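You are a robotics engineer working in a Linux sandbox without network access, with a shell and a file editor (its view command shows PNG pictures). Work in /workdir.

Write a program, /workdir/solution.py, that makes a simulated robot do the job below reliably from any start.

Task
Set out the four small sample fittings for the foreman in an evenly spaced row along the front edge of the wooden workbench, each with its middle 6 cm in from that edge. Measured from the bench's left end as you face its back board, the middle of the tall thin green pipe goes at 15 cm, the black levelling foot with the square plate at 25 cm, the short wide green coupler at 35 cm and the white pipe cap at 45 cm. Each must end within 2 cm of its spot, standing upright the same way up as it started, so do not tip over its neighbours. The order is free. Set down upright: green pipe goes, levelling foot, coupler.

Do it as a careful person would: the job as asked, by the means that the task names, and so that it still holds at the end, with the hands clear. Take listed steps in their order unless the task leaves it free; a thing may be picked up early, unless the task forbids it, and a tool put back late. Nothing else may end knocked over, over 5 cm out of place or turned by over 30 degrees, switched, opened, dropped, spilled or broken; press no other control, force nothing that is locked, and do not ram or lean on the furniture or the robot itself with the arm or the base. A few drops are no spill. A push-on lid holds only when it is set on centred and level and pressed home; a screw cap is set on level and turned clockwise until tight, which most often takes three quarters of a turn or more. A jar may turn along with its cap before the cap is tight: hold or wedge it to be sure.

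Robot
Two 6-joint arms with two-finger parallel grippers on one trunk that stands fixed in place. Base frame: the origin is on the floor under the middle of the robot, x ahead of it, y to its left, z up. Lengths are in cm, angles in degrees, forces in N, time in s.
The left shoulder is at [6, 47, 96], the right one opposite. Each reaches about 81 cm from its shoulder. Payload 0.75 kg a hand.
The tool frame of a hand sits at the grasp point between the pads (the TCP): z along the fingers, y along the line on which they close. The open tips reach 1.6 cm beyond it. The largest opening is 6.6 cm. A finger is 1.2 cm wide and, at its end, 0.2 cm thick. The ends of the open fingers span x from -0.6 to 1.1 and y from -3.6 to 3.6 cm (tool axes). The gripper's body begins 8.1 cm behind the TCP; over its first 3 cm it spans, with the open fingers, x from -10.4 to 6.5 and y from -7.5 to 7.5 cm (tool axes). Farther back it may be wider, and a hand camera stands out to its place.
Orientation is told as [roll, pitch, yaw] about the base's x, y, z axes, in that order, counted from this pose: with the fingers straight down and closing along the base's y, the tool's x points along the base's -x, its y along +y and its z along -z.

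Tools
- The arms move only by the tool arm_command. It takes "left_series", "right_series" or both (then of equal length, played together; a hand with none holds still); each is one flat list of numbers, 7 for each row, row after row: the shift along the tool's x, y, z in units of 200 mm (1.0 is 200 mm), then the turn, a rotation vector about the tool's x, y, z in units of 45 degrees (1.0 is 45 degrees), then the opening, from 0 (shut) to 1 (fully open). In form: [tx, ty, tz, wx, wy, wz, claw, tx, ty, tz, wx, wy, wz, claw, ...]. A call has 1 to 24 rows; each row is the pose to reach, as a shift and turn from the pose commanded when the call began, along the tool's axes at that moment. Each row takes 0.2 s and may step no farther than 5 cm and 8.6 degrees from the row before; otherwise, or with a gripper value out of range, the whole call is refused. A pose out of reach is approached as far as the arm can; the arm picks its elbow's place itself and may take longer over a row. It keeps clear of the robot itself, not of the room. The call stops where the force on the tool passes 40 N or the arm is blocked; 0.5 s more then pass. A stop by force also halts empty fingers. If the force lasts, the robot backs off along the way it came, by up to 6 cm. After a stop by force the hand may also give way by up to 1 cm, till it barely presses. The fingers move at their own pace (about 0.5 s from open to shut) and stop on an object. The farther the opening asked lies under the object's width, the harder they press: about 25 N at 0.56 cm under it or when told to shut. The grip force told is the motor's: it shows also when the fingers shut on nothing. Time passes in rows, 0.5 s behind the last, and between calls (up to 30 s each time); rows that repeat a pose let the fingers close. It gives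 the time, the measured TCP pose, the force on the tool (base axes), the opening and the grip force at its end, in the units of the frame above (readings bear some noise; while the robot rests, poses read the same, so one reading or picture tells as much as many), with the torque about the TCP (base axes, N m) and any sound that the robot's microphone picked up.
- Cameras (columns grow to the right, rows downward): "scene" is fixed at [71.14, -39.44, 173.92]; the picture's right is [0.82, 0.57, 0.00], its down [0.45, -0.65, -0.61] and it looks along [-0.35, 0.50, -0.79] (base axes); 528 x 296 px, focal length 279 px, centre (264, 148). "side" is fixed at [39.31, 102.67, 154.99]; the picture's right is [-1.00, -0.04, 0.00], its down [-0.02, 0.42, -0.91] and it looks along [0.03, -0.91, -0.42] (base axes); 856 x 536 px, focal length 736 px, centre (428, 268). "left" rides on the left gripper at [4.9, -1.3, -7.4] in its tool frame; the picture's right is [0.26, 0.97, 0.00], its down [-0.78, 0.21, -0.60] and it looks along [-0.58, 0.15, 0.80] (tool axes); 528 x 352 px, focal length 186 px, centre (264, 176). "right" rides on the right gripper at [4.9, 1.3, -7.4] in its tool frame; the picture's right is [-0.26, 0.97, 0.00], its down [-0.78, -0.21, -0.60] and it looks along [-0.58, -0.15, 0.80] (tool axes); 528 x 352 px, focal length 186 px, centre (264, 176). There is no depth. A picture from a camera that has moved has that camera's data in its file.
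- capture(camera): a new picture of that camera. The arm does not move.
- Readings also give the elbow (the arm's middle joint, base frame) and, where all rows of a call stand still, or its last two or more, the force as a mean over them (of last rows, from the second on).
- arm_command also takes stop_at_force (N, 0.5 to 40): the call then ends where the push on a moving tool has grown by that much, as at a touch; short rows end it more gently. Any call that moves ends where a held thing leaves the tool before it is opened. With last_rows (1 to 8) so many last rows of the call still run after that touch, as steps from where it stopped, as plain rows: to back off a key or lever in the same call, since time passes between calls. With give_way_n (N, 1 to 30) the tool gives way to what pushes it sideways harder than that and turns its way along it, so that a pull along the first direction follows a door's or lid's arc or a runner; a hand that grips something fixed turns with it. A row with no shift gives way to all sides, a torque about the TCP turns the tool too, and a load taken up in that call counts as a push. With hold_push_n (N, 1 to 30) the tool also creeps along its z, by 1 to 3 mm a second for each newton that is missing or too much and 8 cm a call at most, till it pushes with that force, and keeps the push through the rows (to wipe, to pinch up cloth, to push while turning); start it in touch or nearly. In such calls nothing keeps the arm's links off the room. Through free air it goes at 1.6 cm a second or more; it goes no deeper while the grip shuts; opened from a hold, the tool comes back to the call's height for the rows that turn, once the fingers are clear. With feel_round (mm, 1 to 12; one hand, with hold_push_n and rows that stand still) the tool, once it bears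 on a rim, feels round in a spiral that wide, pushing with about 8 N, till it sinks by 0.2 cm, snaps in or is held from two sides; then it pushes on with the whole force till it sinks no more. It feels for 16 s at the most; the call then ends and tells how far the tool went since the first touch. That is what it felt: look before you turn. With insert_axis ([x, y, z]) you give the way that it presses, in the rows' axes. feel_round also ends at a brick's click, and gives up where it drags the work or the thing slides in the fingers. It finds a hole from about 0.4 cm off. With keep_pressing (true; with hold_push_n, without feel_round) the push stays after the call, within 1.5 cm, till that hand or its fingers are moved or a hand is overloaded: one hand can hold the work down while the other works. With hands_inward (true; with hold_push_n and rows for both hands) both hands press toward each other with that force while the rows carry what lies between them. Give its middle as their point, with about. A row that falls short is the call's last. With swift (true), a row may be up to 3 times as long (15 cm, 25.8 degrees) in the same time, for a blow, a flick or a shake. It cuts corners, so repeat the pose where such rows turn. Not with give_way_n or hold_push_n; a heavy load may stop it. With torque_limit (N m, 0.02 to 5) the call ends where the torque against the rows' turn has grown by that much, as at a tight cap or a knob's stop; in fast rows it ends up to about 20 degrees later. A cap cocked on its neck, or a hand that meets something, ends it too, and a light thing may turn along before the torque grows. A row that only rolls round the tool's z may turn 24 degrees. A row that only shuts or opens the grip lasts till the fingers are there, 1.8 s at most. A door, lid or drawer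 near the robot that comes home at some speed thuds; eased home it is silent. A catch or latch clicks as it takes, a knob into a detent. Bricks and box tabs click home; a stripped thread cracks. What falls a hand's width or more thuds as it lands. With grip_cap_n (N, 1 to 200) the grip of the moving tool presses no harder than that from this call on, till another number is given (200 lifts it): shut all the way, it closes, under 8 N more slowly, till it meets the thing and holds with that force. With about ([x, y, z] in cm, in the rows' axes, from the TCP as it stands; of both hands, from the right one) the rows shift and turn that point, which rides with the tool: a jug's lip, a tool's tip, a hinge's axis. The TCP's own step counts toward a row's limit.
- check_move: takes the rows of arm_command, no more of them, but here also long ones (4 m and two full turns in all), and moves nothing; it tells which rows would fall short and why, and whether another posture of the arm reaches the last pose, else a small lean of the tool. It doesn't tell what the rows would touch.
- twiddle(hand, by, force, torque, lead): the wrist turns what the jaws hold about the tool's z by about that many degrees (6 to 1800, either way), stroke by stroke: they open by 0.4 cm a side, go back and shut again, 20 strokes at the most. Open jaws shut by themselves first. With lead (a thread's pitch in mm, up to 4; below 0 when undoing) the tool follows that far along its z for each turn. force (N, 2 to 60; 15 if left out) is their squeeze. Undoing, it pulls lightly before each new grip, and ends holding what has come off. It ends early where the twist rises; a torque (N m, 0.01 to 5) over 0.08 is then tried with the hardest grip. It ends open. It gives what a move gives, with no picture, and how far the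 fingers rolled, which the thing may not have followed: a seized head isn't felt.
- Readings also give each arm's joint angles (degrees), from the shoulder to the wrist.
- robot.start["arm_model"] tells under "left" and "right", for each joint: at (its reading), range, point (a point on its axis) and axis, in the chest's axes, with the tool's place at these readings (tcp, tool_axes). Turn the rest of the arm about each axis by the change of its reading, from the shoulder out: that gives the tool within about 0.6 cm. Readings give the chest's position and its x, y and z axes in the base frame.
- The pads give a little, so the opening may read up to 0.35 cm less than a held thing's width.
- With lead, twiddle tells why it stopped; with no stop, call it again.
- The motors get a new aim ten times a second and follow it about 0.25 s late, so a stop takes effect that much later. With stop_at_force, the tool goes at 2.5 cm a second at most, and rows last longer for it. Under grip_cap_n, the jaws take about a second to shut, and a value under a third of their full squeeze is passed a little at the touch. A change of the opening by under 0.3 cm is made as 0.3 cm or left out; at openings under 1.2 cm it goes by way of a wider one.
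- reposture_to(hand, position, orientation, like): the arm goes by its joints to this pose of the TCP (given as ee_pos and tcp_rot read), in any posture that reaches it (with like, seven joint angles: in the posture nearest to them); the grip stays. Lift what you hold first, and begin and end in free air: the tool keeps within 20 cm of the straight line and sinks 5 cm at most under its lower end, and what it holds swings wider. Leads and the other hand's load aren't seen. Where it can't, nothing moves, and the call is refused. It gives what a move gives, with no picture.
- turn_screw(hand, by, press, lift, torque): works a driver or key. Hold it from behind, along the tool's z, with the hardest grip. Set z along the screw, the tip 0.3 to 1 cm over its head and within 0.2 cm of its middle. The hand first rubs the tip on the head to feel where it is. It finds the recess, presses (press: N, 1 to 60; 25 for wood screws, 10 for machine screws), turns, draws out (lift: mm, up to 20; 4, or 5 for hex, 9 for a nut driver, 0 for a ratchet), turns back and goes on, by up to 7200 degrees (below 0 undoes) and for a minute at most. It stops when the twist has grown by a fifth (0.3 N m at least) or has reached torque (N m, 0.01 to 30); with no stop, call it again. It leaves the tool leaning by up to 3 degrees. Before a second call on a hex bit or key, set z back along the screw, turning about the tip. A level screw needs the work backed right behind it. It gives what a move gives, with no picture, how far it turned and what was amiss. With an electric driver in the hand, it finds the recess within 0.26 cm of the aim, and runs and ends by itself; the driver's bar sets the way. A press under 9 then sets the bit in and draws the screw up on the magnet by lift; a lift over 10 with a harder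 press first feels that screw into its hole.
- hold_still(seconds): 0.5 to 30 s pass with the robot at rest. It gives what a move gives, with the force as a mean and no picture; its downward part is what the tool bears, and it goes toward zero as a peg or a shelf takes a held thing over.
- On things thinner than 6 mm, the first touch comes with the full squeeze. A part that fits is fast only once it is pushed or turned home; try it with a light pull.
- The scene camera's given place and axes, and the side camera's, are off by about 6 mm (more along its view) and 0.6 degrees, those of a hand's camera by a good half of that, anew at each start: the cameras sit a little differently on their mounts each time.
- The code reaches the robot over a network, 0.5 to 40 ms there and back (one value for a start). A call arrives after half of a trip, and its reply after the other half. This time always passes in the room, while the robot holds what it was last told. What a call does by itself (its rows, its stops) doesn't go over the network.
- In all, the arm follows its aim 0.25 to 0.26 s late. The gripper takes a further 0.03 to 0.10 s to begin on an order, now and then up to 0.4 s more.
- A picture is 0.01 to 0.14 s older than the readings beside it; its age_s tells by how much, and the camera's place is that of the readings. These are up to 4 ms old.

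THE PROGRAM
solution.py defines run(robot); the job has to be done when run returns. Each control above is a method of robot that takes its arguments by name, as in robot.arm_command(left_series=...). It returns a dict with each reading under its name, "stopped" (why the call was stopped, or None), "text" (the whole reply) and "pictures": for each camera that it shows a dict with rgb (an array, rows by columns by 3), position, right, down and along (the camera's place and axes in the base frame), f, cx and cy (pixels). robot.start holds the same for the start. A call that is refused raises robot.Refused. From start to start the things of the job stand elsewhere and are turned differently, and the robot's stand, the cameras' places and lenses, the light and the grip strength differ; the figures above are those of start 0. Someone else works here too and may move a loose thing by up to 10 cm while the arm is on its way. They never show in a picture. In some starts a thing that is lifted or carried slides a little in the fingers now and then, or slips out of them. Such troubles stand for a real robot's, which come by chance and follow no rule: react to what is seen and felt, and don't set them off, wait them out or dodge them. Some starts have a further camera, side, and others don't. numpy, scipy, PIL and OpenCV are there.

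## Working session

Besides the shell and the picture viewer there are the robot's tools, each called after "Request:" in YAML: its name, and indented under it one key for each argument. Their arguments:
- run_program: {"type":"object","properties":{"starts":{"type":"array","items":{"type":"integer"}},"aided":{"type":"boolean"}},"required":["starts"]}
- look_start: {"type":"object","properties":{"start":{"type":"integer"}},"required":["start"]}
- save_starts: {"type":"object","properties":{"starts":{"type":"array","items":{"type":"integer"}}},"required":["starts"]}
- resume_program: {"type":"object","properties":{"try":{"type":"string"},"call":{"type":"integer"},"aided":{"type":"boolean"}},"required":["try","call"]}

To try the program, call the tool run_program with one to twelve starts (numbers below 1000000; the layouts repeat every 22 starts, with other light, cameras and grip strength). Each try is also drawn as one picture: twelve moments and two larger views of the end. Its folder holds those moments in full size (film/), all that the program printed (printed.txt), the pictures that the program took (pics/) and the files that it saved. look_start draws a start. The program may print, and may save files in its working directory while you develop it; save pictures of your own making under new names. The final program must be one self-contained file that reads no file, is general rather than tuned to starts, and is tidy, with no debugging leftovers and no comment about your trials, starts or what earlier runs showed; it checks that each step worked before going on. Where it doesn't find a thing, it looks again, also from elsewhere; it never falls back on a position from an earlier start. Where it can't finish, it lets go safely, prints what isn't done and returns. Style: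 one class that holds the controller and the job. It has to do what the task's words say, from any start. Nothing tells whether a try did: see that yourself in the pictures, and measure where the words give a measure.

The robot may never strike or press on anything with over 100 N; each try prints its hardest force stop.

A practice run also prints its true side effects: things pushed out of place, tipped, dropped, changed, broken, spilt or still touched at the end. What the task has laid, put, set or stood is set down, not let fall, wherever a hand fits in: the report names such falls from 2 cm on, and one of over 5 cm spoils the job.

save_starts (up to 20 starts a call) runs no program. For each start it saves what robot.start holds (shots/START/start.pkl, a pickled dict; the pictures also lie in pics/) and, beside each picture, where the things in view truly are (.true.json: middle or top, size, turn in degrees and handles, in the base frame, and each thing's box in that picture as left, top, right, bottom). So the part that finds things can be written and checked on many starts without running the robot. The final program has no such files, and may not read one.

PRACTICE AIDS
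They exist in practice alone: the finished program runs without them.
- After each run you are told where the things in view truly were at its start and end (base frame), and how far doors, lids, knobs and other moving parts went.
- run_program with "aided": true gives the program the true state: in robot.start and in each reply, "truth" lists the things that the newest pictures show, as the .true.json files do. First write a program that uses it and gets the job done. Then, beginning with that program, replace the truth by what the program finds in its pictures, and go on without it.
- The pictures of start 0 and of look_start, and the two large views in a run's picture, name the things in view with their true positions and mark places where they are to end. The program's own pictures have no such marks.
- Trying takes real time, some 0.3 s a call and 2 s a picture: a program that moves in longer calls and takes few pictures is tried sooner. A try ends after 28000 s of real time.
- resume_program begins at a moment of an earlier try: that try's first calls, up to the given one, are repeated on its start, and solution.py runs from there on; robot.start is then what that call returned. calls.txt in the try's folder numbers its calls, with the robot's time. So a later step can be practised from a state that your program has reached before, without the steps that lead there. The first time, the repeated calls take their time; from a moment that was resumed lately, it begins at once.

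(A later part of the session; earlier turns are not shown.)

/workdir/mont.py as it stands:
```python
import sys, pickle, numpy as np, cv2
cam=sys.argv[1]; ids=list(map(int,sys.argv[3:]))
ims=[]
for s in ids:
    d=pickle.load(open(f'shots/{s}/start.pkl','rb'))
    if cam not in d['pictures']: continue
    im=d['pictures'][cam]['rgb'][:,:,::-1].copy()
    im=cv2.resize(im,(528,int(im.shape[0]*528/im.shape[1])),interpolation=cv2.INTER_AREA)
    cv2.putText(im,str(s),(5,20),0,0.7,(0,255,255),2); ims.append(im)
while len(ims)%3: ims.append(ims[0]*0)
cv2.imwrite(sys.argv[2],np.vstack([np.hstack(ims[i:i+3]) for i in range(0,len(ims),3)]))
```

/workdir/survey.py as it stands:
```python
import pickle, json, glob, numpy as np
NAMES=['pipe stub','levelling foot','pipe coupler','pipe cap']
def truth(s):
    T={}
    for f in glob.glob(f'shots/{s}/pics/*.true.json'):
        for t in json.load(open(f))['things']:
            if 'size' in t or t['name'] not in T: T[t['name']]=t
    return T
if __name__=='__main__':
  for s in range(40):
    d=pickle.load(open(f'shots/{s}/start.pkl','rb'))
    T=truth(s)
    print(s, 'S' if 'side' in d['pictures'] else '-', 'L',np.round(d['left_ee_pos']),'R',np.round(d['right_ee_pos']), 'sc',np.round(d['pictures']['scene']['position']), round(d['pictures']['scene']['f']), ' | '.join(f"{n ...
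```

View /workdir/v/m1.png

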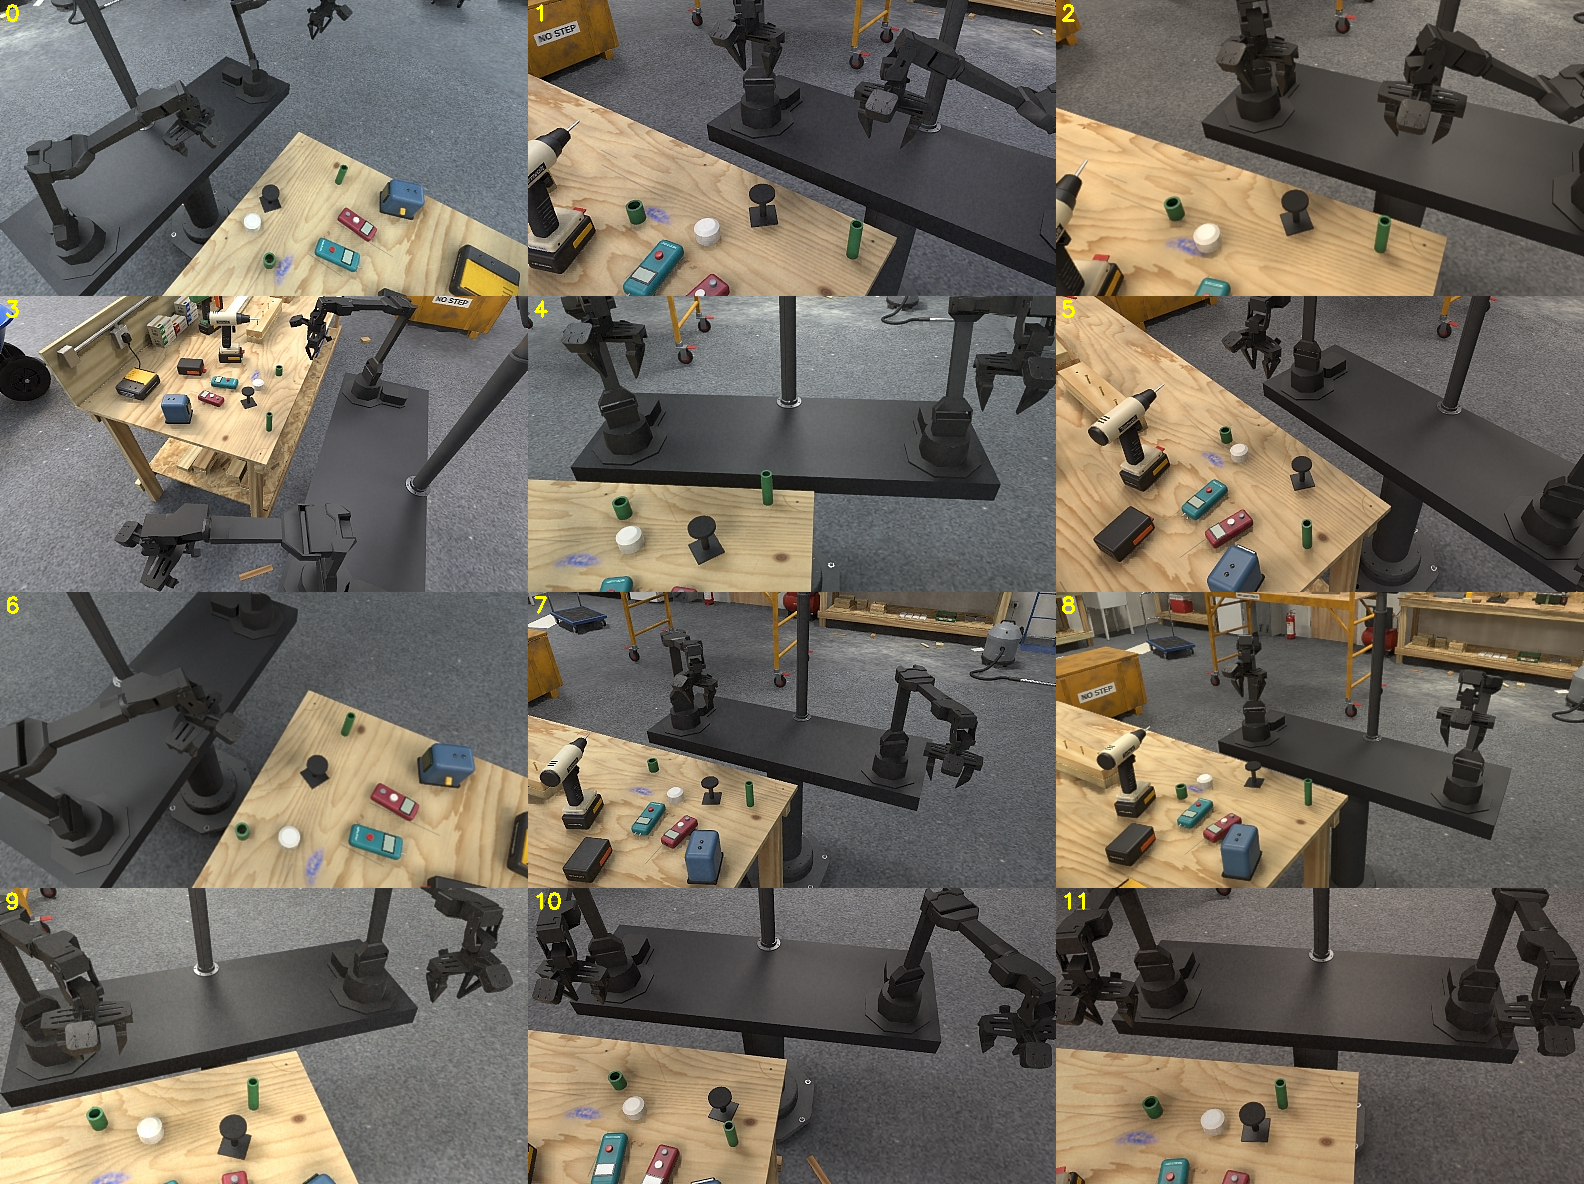

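View /workdir/v/m2.png

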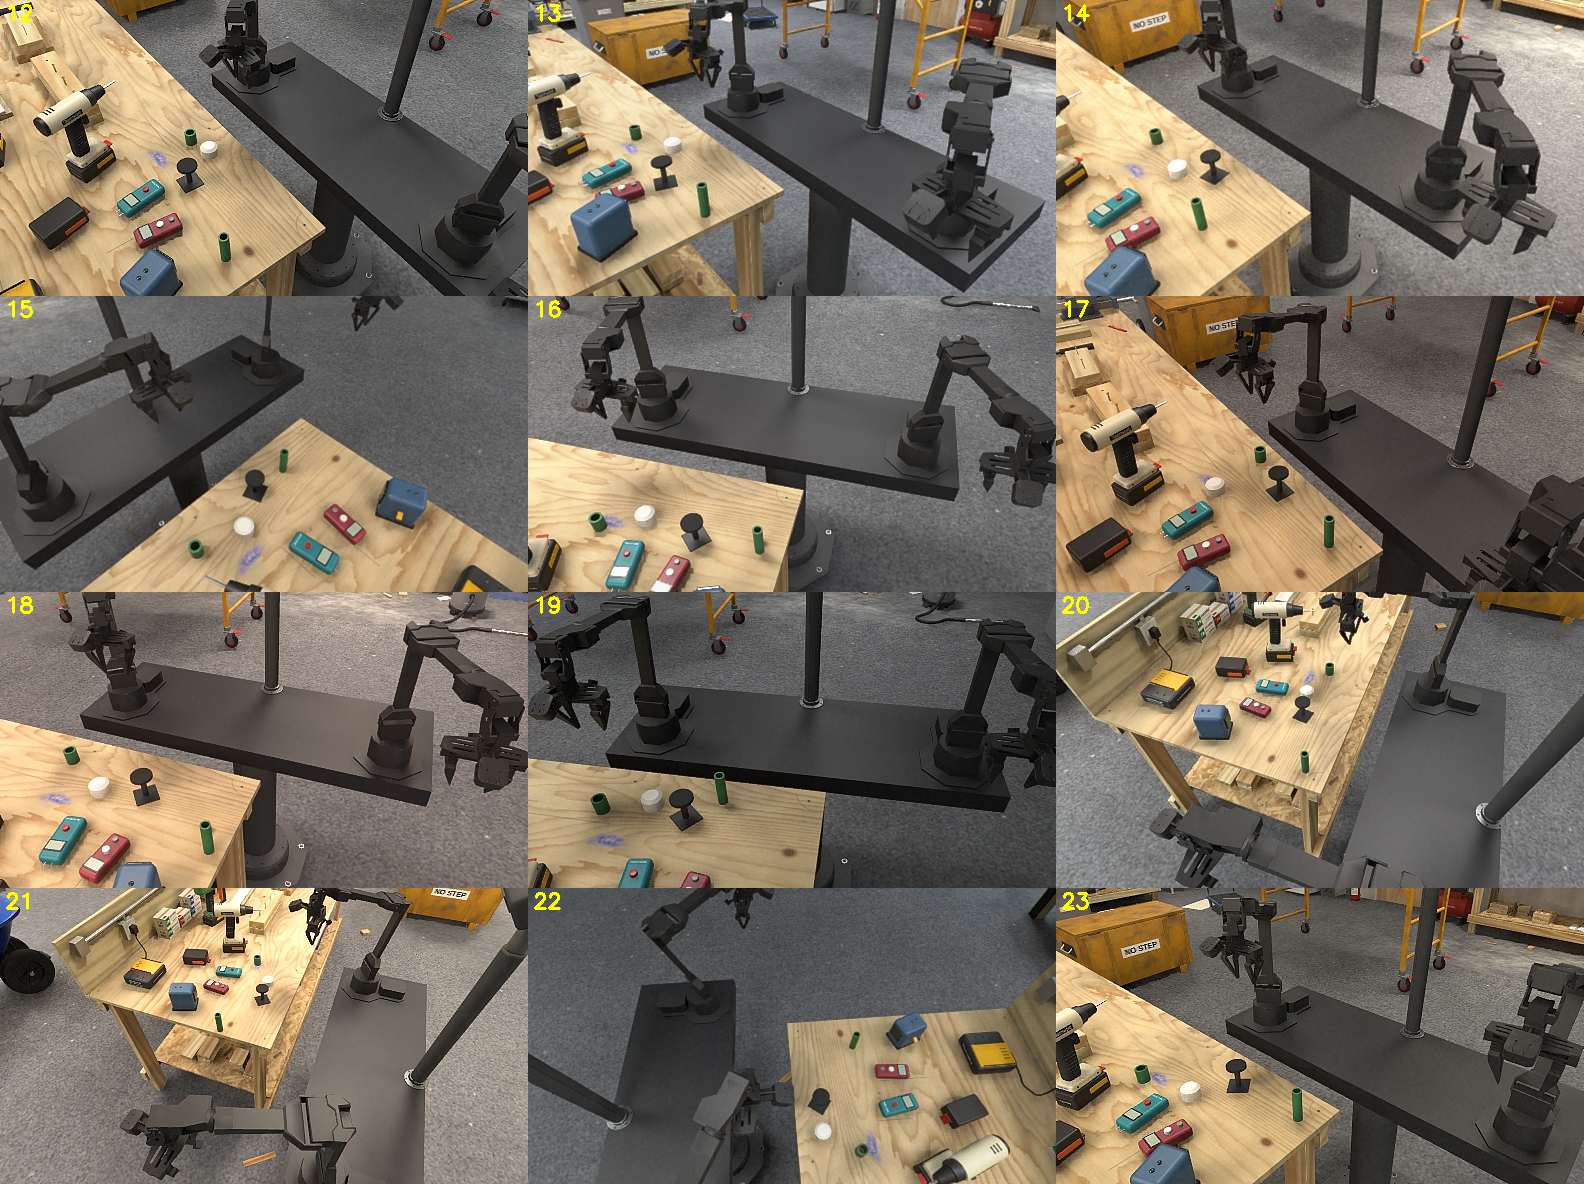

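```bash
cd /workdir; python3 mont.py side v/m1.png 1 2 3 4 5 6 7 8 9 10 11 12; python3 mont.py right v/m2.png 1 2 3 4 5 6 7 8 9
```

```text
(no output)
```

View /workdir/v/m1.png

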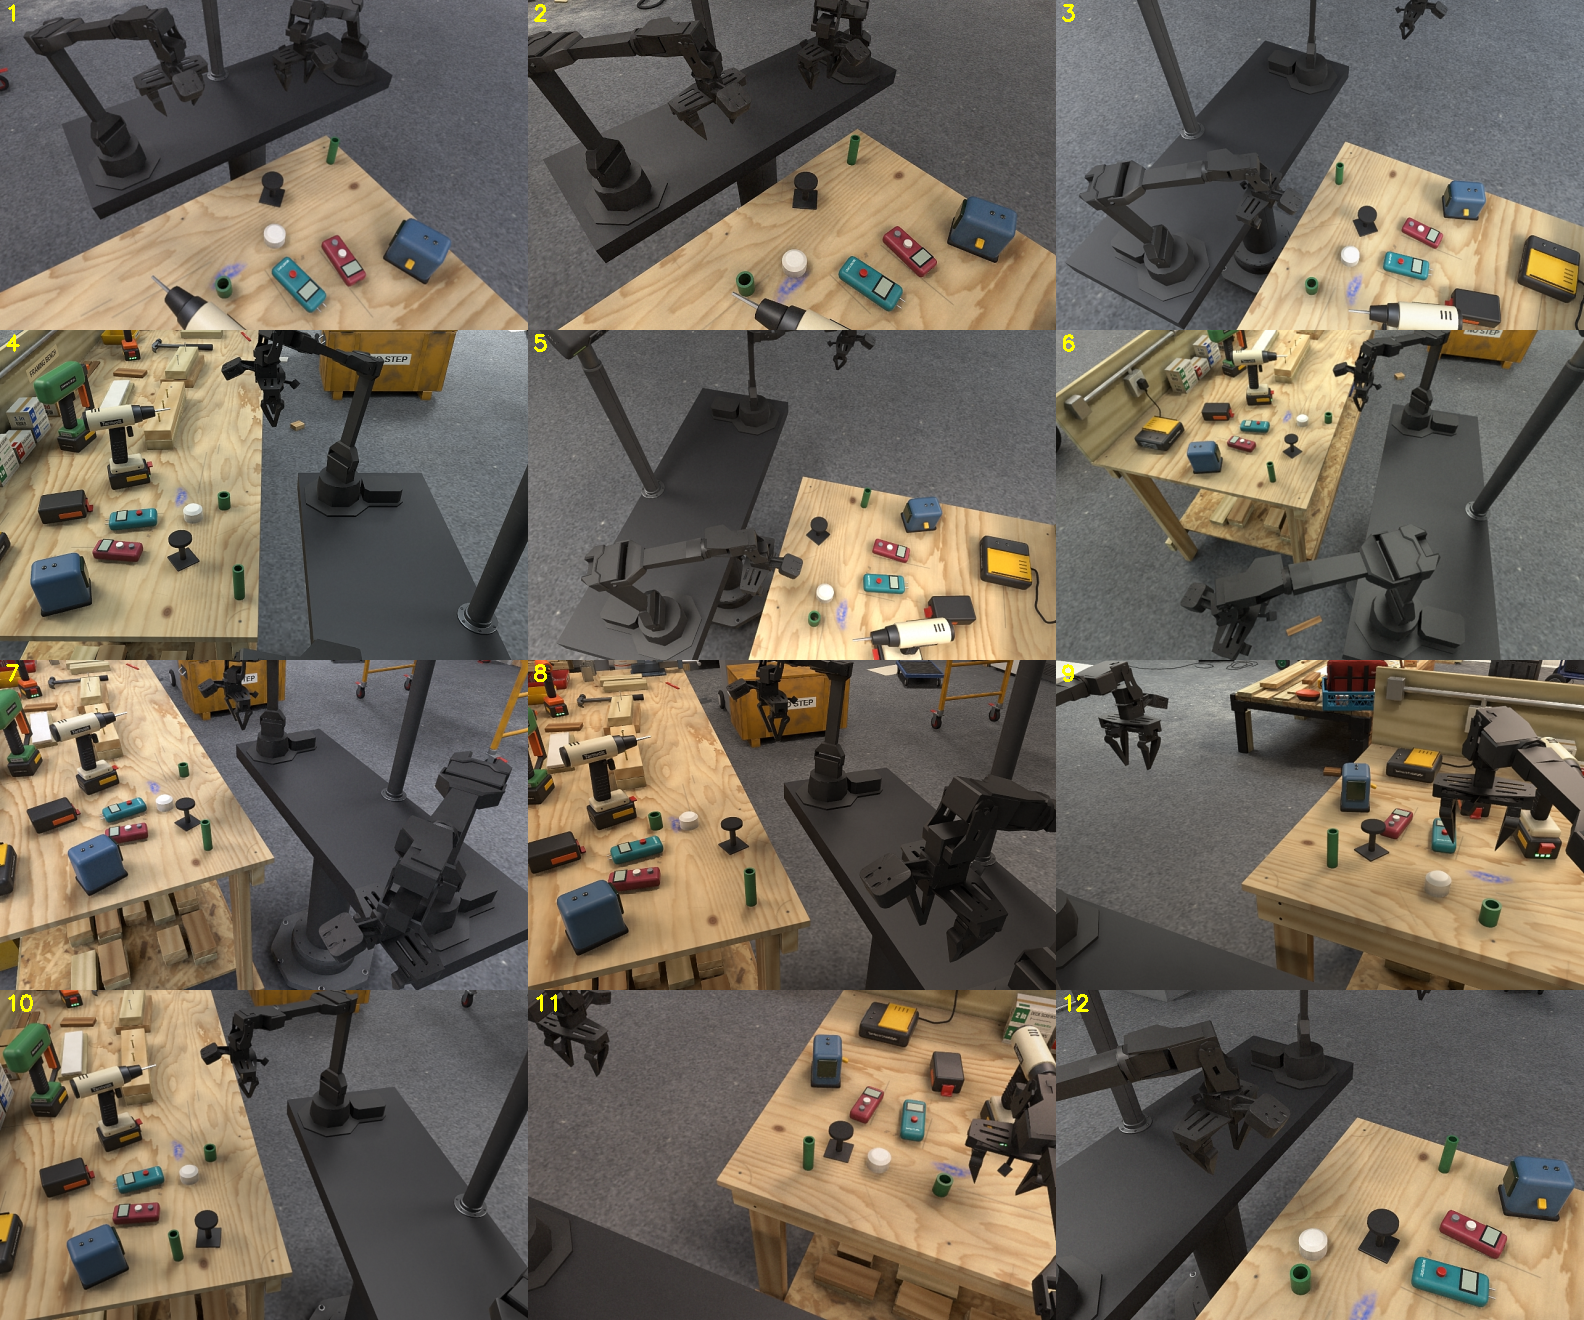

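View /workdir/v/m2.png

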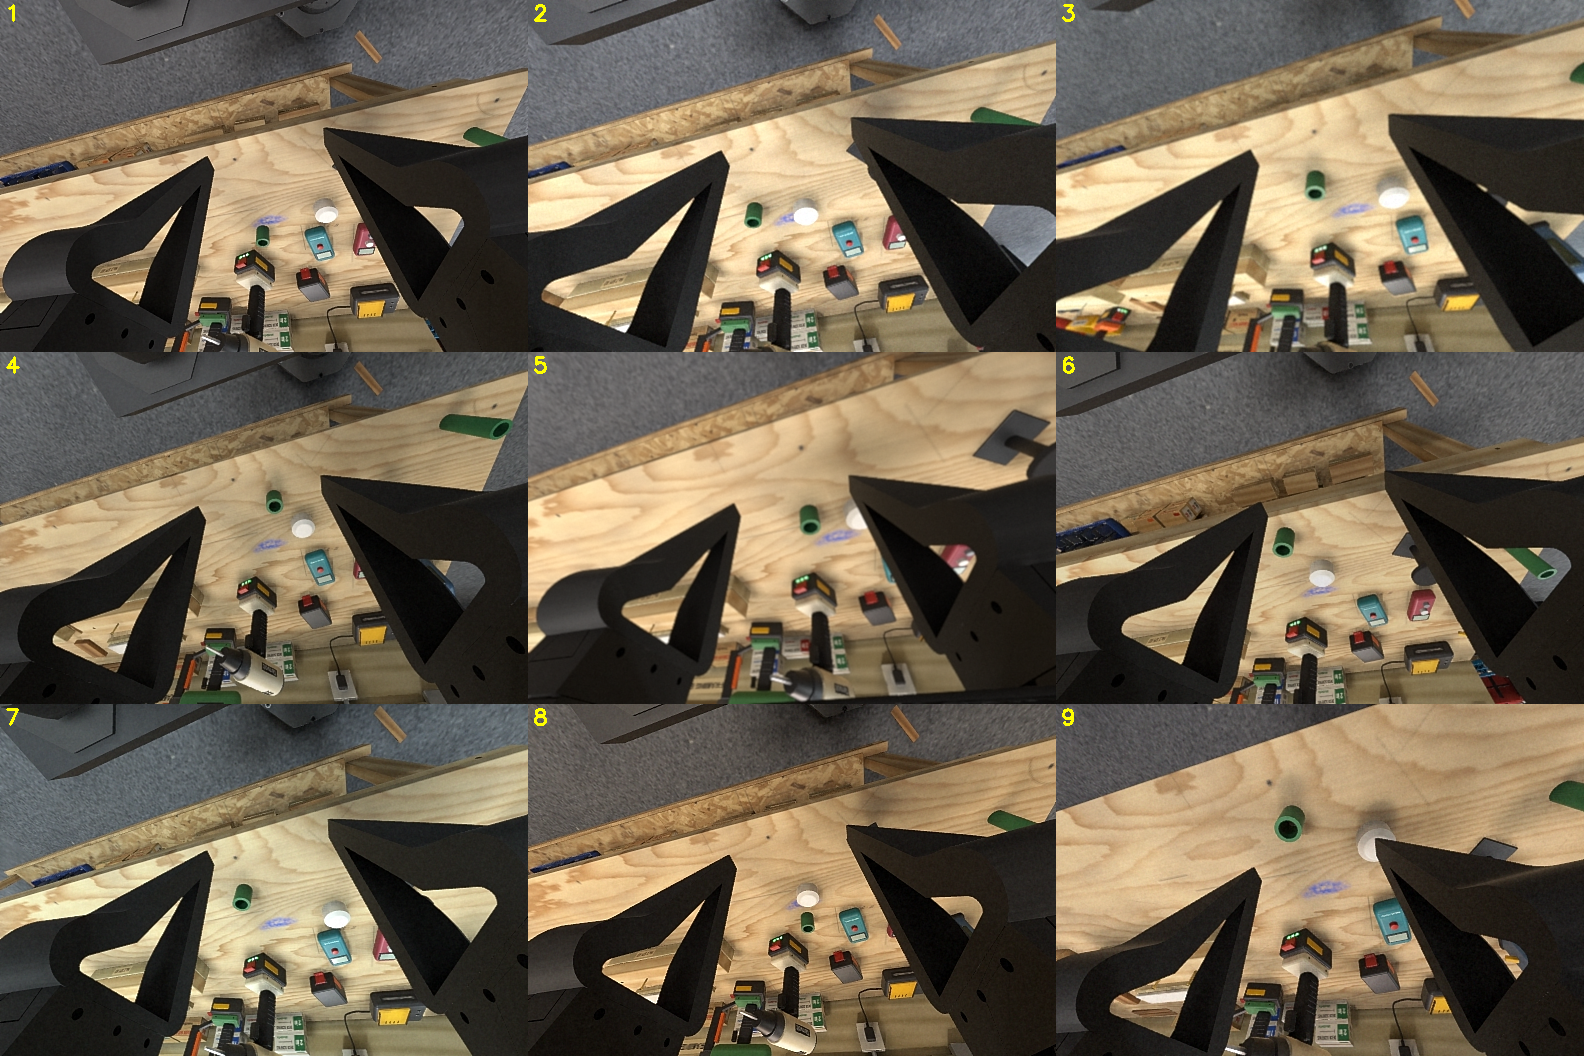

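Request:
look_start:
  start: 19

```text
time_s: 0.0
left_ee_pos: [39.63, 47.06, 108.95]
left_tcp_rot: [-0.1, 0.6, -0.1]
left_wrist_force: [0.8, -0.5, 0.6]
left_wrist_torque: [0.01, -0.03, -0.03]
left_grip_width: 6.61
left_gripper_force: 0.1
left_joint angles: [-0.1, -3.8, 0.0, 88.8, 0.1, 95.7, -0.2]
left_elbow: [10.0, 47.0, 126.3]
right_ee_pos: [35.87, -46.39, 109.44]
right_tcp_rot: [-0.2, 0.6, 0.1]
right_wrist_force: [-0.3, 0.4, -0.4]
right_wrist_torque: [0.0, 0.04, 0.01]
right_grip_width: 6.61
right_gripper_force: 0.0
right_joint angles: [1.3, -10.8, 0.0, 95.4, -0.1, 96.0, 1.1]
right_elbow: [6.2, -47.01, 126.6]
chest position: [-0.03, 0.01, 95.99]
chest axes: [[1.0, 0.0, 0.0], [0.0, 1.0, 0.0], [0.0, 0.0, 1.0]]
pictures: runs/003_start19/pics/000_scene.png, runs/003_start19/pics/000_right.png, runs/003_start19/pics/000_left.png, runs/003_start19/pics/000_side.png
```

View /workdir/runs/003_start19/pics/000_side.png

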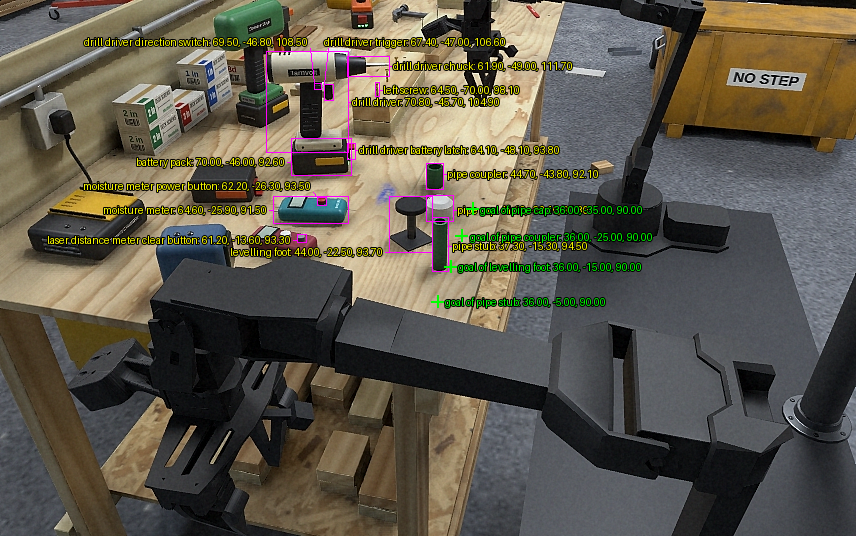

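```bash
cd /workdir; python3 - <<'E'
import pickle, json, glob, numpy as np
from survey import *
for s in range(22):
    d=pickle.load(open(f'shots/{s}/start.pkl','rb'))
    T=truth(s)
    P=d['pictures']
    print(s, {c:(p['rgb'].shape[:2], p['f']) for c,p in P.items()}, np.round(P['side']['position']))
T={}
for s in range(40):
    for n,t in truth(s).items():
        T.setdefault(n,(s,t))
for n,t in T.items(): print(t)
E
```

```text
0 {'scene': ((296, 528), 279.4), 'right': ((352, 528), 185.5), 'left': ((352, 528), 185.5), 'side': ((536, 856), 736.3)} [ 39. 103. 155.]
1 {'scene': ((296, 528), 406.6), 'right': ((352, 528), 185.5), 'left': ((352, 528), 185.5), 'side': ((536, 856), 548.8)} [ 89. -48. 165.]
2 {'scene': ((296, 528), 406.6), 'right': ((352, 528), 185.5), 'left': ((352, 528), 185.5), 'side': ((536, 856), 570.2)} [ 82. -53. 160.]
3 {'scene': ((296, 528), 288.0), 'right': ((352, 528), 185.5), 'left': ((352, 528), 185.5), 'side': ((536, 856), 685.4)} [ 68. -76. 203.]
4 {'scene': ((296, 528), 406.6), 'right': ((352, 528), 185.5), 'left': ((352, 528), 185.5), 'side': ((536, 856), 736.3)} [ 28.  67. 170.]
5 {'scene': ((296, 528), 406.6), 'right': ((352, 528), 185.5), 'left': ((352, 528), 185.5), 'side': ((536, 856), 645.5)} [ 54. -75. 208.]
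6 {'scene': ((296, 528), 343.2), 'right': ((352, 528), 185.5), 'left': ((352, 528), 185.5), 'side': ((536, 856), 490.5)} [ 19.  79. 176.]
7 {'scene': ((296, 528), 406.6), 'right': ((352, 528), 185.5), 'left': ((352, 528), 185.5), 'side': ((536, 856), 634.9)} [ 68.  90. 161.]
8 {'scene': ((296, 528), 406.6), 'right': ((352, 528), 185.5), 'left': ((352, 528), 185.5), 'side': ((536, 856), 736.3)} [ 61.  81. 159.]
9 {'scene': ((296, 528), 406.6), 'right': ((352, 528), 185.5), 'left': ((352, 528), 185.5), 'side': ((536, 856), 736.3)} [-33. -31. 151.]
10 {'scene': ((296, 528), 397.2), 'right': ((352, 528), 185.5), 'left': ((352, 528), 185.5), 'side': ((536, 856), 736.3)} [ 53.  71. 181.]
11 {'scene': ((296, 528), 406.6), 'right': ((352, 528), 185.5), 'left': ((352, 528), 185.5), 'side': ((536, 856), 736.3)} [-15. -25. 171.]
12 {'scene': ((296, 528), 406.6), 'right': ((352, 528), 185.5), 'left': ((352, 528), 185.5), 'side': ((536, 856), 661.0)} [ 67. -54. 154.]
13 {'scene': ((296, 528), 406.6), 'right': ((352, 528), 185.5), 'left': ((352, 528), 185.5), 'side': ((536, 856), 736.3)} [ 23. 107. 201.]
14 {'scene': ((296, 528), 406.6), 'right': ((352, 528), 185.5), 'left': ((352, 528), 185.5), 'side': ((536, 856), 513.9)} [ 51. -55. 165.]
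15 {'scene': ((296, 528), 316.2), 'right': ((352, 528), 185.5), 'left': ((352, 528), 185.5), 'side': ((536, 856), 675.2)} [ -6.  80. 167.]
16 {'scene': ((296, 528), 402.9), 'right': ((352, 528), 185.5), 'left': ((352, 528), 185.5), 'side': ((536, 856), 584.9)} [ 82. -43. 179.]
17 {'scene': ((296, 528), 406.6), 'right': ((352, 528), 185.5), 'left': ((352, 528), 185.5), 'side': ((536, 856), 736.3)} [130.  11. 191.]
18 {'scene': ((296, 528), 406.6), 'right': ((352, 528), 185.5), 'left': ((352, 528), 185.5), 'side': ((536, 856), 677.0)} [  5.  88. 156.]
19 {'scene': ((296, 528), 406.6), 'right': ((352, 528), 185.5), 'left': ((352, 528), 185.5), 'side': ((536, 856), 696.4)} [ 17.  80. 157.]
20 {'scene': ((296, 528), 323.1), 'right': ((352, 528), 185.5), 'left': ((352, 528), 185.5), 'side': ((536, 856), 736.3)} [-11. -38. 177.]
21 {'scene': ((296, 528), 291.0), 'right': ((352, 528), 185.5), 'left': ((352, 528), 185.5), 'side': ((536, 856), 736.3)} [ 87.  56. 183.]
(0, {'name': 'pipe stub', 'centre': [63.4, 17.6, 94.5], 'size': [2.4, 2.4, 9.0], 'yaw': -90.0, 'tilt': 0, 'foot_top_z': [90.0, 99.0]})
(0, {'name': 'levelling foot', 'centre': [48.4, -2.9, 93.7], 'size': [6.0, 6.0, 7.5], 'yaw': -127.0, 'tilt': 0, 'foot_top_z': [90.0, 97.5]})
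(0, {'name': 'pipe coupler', 'centre': [59.0, -19.0, 92.1], 'size': [3.5, 3.5, 4.2], 'yaw': 10.0, 'tilt': 0, 'foot_top_z': [90.0, 94.2]})
(0, {'name': 'pipe cap', 'centre': [48.1, -12.4, 91.8], 'size': [5.2, 5.2, 3.6], 'yaw': 58.0, 'tilt': 0, 'foot_top_z': [90.0, 93.6]})
(1, {'name': 'drill driver chuck', 'centre': [66.9, -49.0, 111.7], 'moves': 'turns', 'axis': [-0.94, -0.34, 0.0], 'pivot': [67.5, -48.7, 111.7], 'now': -0.0, 'shut_open': [0.0, 360.0], 'box': [245, 447, 316, 516]})
(1, {'name': 'laser distance meter clear button', 'centre': [66.2, -13.6, 93.3], 'handles': [[66.2, -13.6, 93.7]], 'moves': 'slides', 'axis': [0.0, 0.0, -1.0], 'now': -0.0, 'shut_open': [0.0, 0.4], 'box': [537, 389, 548, 400]})
(2, {'name': 'moisture meter power button', 'centre': [67.2, -21.3, 93.5], 'handles': [[67.2, -21.3, 93.9]], 'moves': 'slides', 'axis': [0.0, 0.0, -1.0], 'now': -0.0, 'shut_open': [0.0, 0.4], 'box': [537, 436, 551, 451]})
(2, {'name': 'moisture meter', 'centre': [69.6, -20.9, 91.5], 'size': [5.6, 13.6, 3.0], 'yaw': -80.0, 'tilt': 0, 'foot_top_z': [90.0, 93.0], 'box': [68, 226, 80, 238]})
(2, {'name': 'drill driver trigger', 'centre': [72.4, -42.0, 106.6], 'handles': [[71.6, -42.2, 106.7]], 'moves': 'slides', 'axis': [0.94, 0.34, 0.0], 'now': -0.0, 'shut_open': [0.0, 0.8]})
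(3, {'name': 'drill driver battery latch', 'centre': [69.1, -43.1, 93.8], 'handles': [[68.5, -43.4, 94.5]], 'moves': 'turns', 'axis': [0.34, -0.94, 0.0], 'pivot': [69.4, -43.1, 92.2], 'now': 0.0, 'shut_open': [0.0, 50.0]})
(3, {'name': 'drill driver direction switch', 'centre': [74.4, -41.9, 108.5], 'handles': [[75.6, -45.0, 108.5]], 'moves': 'slides', 'axis': [-0.34, 0.94, 0.0], 'now': 0.0, 'shut_open': [0.0, 1.2]})
(3, {'name': 'drill driver', 'centre': [75.8, -40.7, 104.9], 'size': [6.6, 15.3, 19.4], 'yaw': 110.0, 'tilt': 180, 'foot_top_z': [95.2, 114.6]})
(5, {'name': 'battery pack', 'centre': [75.0, -41.0, 92.6], 'size': [7.4, 11.5, 5.2], 'yaw': 110.0, 'tilt': 180, 'foot_top_z': [90.0, 95.2]})
(9, {'name': 'laser distance meter measure button', 'centre': [64.2, -8.9, 93.3], 'handles': [[64.2, -8.9, 93.7]], 'moves': 'slides', 'axis': [0.0, 0.0, -1.0], 'now': -0.0, 'shut_open': [0.0, 0.4], 'box': [545, 252, 557, 262]})
(9, {'name': 'laser distance meter', 'centre': [65.0, -9.0, 91.4], 'size': [5.0, 11.5, 2.8], 'yaw': -96.0, 'tilt': 0, 'foot_top_z': [90.0, 92.8]})
(10, {'name': 'framing bench top', 'top': [78.0, -105.0, 90.0], 'size': [234.0, 80.0], 'yaw': -90.0})
(19, {'name': 'left screw', 'centre': [64.5, -70.0, 98.1], 'moves': 'slides', 'axis': [0.0, 0.0, -1.0], 'now': 0.0, 'shut_open': [0.0, 3.1], 'box': [375, 82, 379, 96]})
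(20, {'name': 'spare battery latch', 'centre': [78.0, -26.6, 91.4], 'handles': [[77.3, -26.8, 90.6]], 'moves': 'turns', 'axis': [-0.26, 0.97, 0.0], 'pivot': [78.2, -26.6, 93.0], 'now': -0.0, 'shut_open': [0.0, 50.0], 'box': [682, 205, 705, 226]})
```

```bash
cd /workdir; cat > solution.py <<'E'
import numpy as np, pickle, time
from scipy.spatial.transform import Rotation as Rot
R0=np.diag([-1.,1,-1])
def ori(r,p,y): return Rot.from_euler('xyz',[r,p,y],degrees=True).as_matrix()@R0
def run(robot):
    st=robot.start; log=[]
    print(st.keys()); print(st['truth'])
    cmd={h:(np.array(st[h+'_ee_pos']),ori(0,0,0)) for h in('left','right')}
    T={t['name']:np.array(t['centre']) for t in st['truth'] if 'centre' in t}
    def move(h,p,R,claw=1,step=3,**k):
        p0,Rc=cmd[h]; d=Rc.T@(p-p0); w=Rot.from_matrix(Rc.T@R).as_rotvec()
        n=int(max(1,np.ceil(np.linalg.norm(d)/step),np.ceil(np.degrees(np.linalg.norm(w))/6)))
        rows=[]
        for i in range(1,n+1): rows+=list(d*i/n/20)+list(np.degrees(w)*i/n/45)+[claw]
        r=robot.arm_command(**{h+'_series':[float(x) for x in rows]},**k); cmd[h]=(p,R)
        Rm=ori(*r[h+'_tcp_rot'])
        print(h,'t',r['time_s'],'cmd',np.round(p,2),'err',np.round(np.array(r[h+'_ee_pos'])-p,2),'rot',np.round(np.degrees(Rot.from_matrix(Rm@R.T).as_rotvec()),1),'F',r[h+'_wrist_force'],r['stopped'],list(r['pictures']),r[h+'_joint angles'])
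        return r
    def snap(h,tag,cams=()):
        r=robot.capture(camera=h); r['tag']=tag; r['hand']=h; r['cmd']=cmd[h]
        for c in cams: r['pictures'][c]=robot.capture(camera=c)['pictures'][c]
        log.append(r); return r
    for h,names in (('right',['pipe cap','pipe coupler','levelling foot']),('left',['pipe stub'])):
        S=np.array([6,47 if h=='left' else -47,96.])
        for nm in names:
            c=T[nm].copy(); az=np.degrees(np.arctan2(c[1]-S[1],c[0]-S[0]))
            tilt=40 if h=='left' else 30
            R=ori(0,-tilt,az); top=2*c[2]-90
            g=np.array([c[0],c[1],top-1.5])
            r=move(h,np.array([*(g-R[:,2]*14)[:2],112]),R)
            if not log: print(r['text'])
            r=snap(h,nm+' high')
            if len(log)==1: print(r['text'])
            for back in (12,8,5):
                move(h,g-R[:,2]*back+[0,0,1],R); snap(h,f'{nm} {back}',('scene','side') if back==5 else ())
            p=cmd[h][0]
            for d in ([0,.3,0],[0,.6,0],[0,1,0],[0,0,0],[0,0,.3],[0,0,.6],[0,0,1],[0,0,0]):
                move(h,p+d,R)
            snap(h,nm+' back')
            move(h,np.array([*(g-R[:,2]*14)[:2],112]),R)
        move(h,np.array(st[h+'_ee_pos']),ori(0,0,0))
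    pickle.dump(log,open('log.pkl','wb'))
E
```

```text
(no output)
```

Request:
run_program:
  starts: [0]
  aided: true

```text
start 0: the program ran to its end; ended at 58 s after 82 calls; force stops 0; side effects: none; picture: runs/004_start0/film.png
truly, at the start (base frame, cm): pipe stub middle [63.4, 17.6, 94.5], turned -90.0 degrees; levelling foot middle [48.4, -2.9, 93.7], turned -127.0 degrees; pipe coupler middle [59.0, -19.0, 92.1], turned 10.0 degrees; pipe cap middle [48.1, -12.4, 91.8], turned 58.0 degrees
truly, at the end (base frame, cm): pipe stub middle [63.4, 17.6, 94.5], turned -90.0 degrees; levelling foot middle [48.4, -2.9, 93.7], turned -127.0 degrees; pipe coupler middle [59.0, -19.0, 92.1], turned 10.0 degrees; pipe cap middle [48.1, -12.4, 91.8], turned 58.0 degrees
truly, parts that move: drill driver chuck turns from 0 (shut) to 360 (open) degrees: -0 at the start, -0 to -0 on the way, -0 at the end; moisture meter power button slides from 0 (shut) to 4 (open) mm: -0 at the start, -0 to -0 on the way, -0 at the end; drill driver trigger slides from 0 (shut) to 8 (open) mm: -0 at the start, -0 to -0 on the way, -0 at the end; drill driver battery latch turns from 0 (shut) to 50 (open) degrees: 0 at the start, 0 to 0 on the way, 0 at the end; drill driver direction switch slides from 0 (shut) to 12 (open) mm: 0 at the start, 0 to 0 on the way, 0 at the end; laser distance meter clear button slides from 0 (shut) to 4 (open) mm: -0 at the start, -0 to -0 on the way, -0 at the end; laser distance meter measure button slides from 0 (shut) to 4 (open) mm: -0 at the start, -0 to -0 on the way, -0 at the end; spare battery latch turns from 0 (shut) to 50 (open) degrees: -0 at the start, -0 to -0 on the way, -0 at the end
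   1.1  0.1] F [11.2, 12.9, 4.6] None [] [46.2, 27.7, 0.0, 65.8, 0.0, 58.1, 0.0]
right t 36.9 cmd [ 43.55  -7.95 112.  ] err [ 0.28  0.34 -2.05] rot [-1.8  1.9  0.1] F [-0.1, 1.0, -9.0] None [] [46.1, 20.2, 0.0, 59.1, 0.1, 73.3, -0.1]
right t 39.5 cmd [ 27.26  -9.98 112.65] err [ 0.48  0.37 -0.98] rot [-1.3  0.6  0. ] F [11.4, 17.7, 7.4] None [] [59.9, 18.5, 0.0, 53.9, -0.1, 109.0, 59.8]
left t 43.6 cmd [ 55.39  21.7  112.  ] err [-0.14  0.33 -0.46] rot [0.1 1.8 0.3] F [-11.9, 7.3, -7.6] None [] [26.6, 14.1, 0.0, 69.1, 0.8, 58.6, -0.2]
left t 44.6 cmd [ 56.53  21.12 107.69] err [-0.08  0.13  0.11] rot [-0.1  1.3  0.2] F [1.9, -0.5, 5.7] None [] [26.9, 16.3, 0.0, 73.3, 0.7, 51.6, -0.1]
left t 45.5 cmd [ 58.82  19.94 104.63] err [-0.25  0.17 -0.59] rot [0.3 2.1 0.2] F [-15.2, 7.9, -4.1] None [] [26.9, 22.1, 0.0, 71.4, 0.6, 48.6, -0.1]
left t 46.5 cmd [ 60.54  19.07 102.33] err [-0.35  0.19 -0.58] rot [0.3 2.1 0.2] F [-16.2, 8.7, -3.0] None [] [27.0, 26.4, 0.0, 68.8, 0.6, 46.8, 0.0]
left t 47.3 cmd [ 60.54  19.37 102.33] err [-0.31 -0.13 -0.56] rot [0.3 2.  0.2] F [-10.7, 4.4, 0.2] None [] [27.0, 26.5, 0.0, 68.7, 0.6, 46.7, 0.0]
left t 48.0 cmd [ 60.54  19.67 102.33] err [-0.14 -0.23 -0.55] rot [0.2 1.7 0.2] F [4.9, -3.6, 5.3] None [] [26.6, 26.5, 0.0, 68.7, 0.9, 46.4, -0.5]
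left t 48.8 cmd [ 60.54  20.07 102.33] err [-0.11 -0.26 -1.01] rot [0.3 2.1 0.1] F [9.2, -5.0, 3.9] None [] [26.2, 26.5, 0.0, 69.4, 1.3, 46.2, -1.1]
left t 49.7 cmd [ 60.54  19.07 102.33] err [-0.24  0.16 -0.57] rot [0.2 1.7 0.2] F [-16.4, 9.9, -5.0] None [] [26.9, 26.5, 0.0, 68.8, 0.7, 46.3, -0.1]
left t 50.4 cmd [ 60.54  19.07 102.63] err [-0.19  0.11 -0.6 ] rot [0.2 1.7 0.2] F [-13.1, 6.4, -3.4] None [] [26.9, 26.6, 0.0, 68.2, 0.6, 46.9, -0.1]
left t 51.2 cmd [ 60.54  19.07 102.93] err [-0.17  0.11 -0.68] rot [0.2 1.7 0.2] F [-16.6, 9.1, -4.8] None [] [26.9, 26.6, 0.0, 67.7, 0.6, 47.4, -0.1]
left t 51.9 cmd [ 60.54  19.07 103.33] err [-0.19  0.08 -0.79] rot [0.2 1.8 0.2] F [-14.5, 9.1, -5.7] None [] [27.0, 26.6, 0.0, 67.1, 0.6, 48.1, 0.0]
left t 52.6 cmd [ 60.54  19.07 102.33] err [-0.1   0.06 -0.19] rot [0.  1.4 0.2] F [3.4, -1.8, 5.9] None [] [27.0, 26.6, 0.0, 68.0, 0.6, 46.8, 0.0]
left t 54.0 cmd [ 55.39  21.7  112.  ] err [ 0.41 -0.28 -2.37] rot [1.  3.3 0. ] F [0.5, -1.1, -7.2] None [] [27.0, 16.4, 0.0, 68.6, 0.6, 58.4, 0.0]
left t 58.1 cmd [ 26.44  64.4  111.97] err [-0.12 -0.25  0.03] rot [-0.8  0.7  0.1] F [-7.3, -6.2, -9.1] None [] [-40.2, -16.0, 0.0, 95.5, 0.1, 101.6, -40.1]
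```

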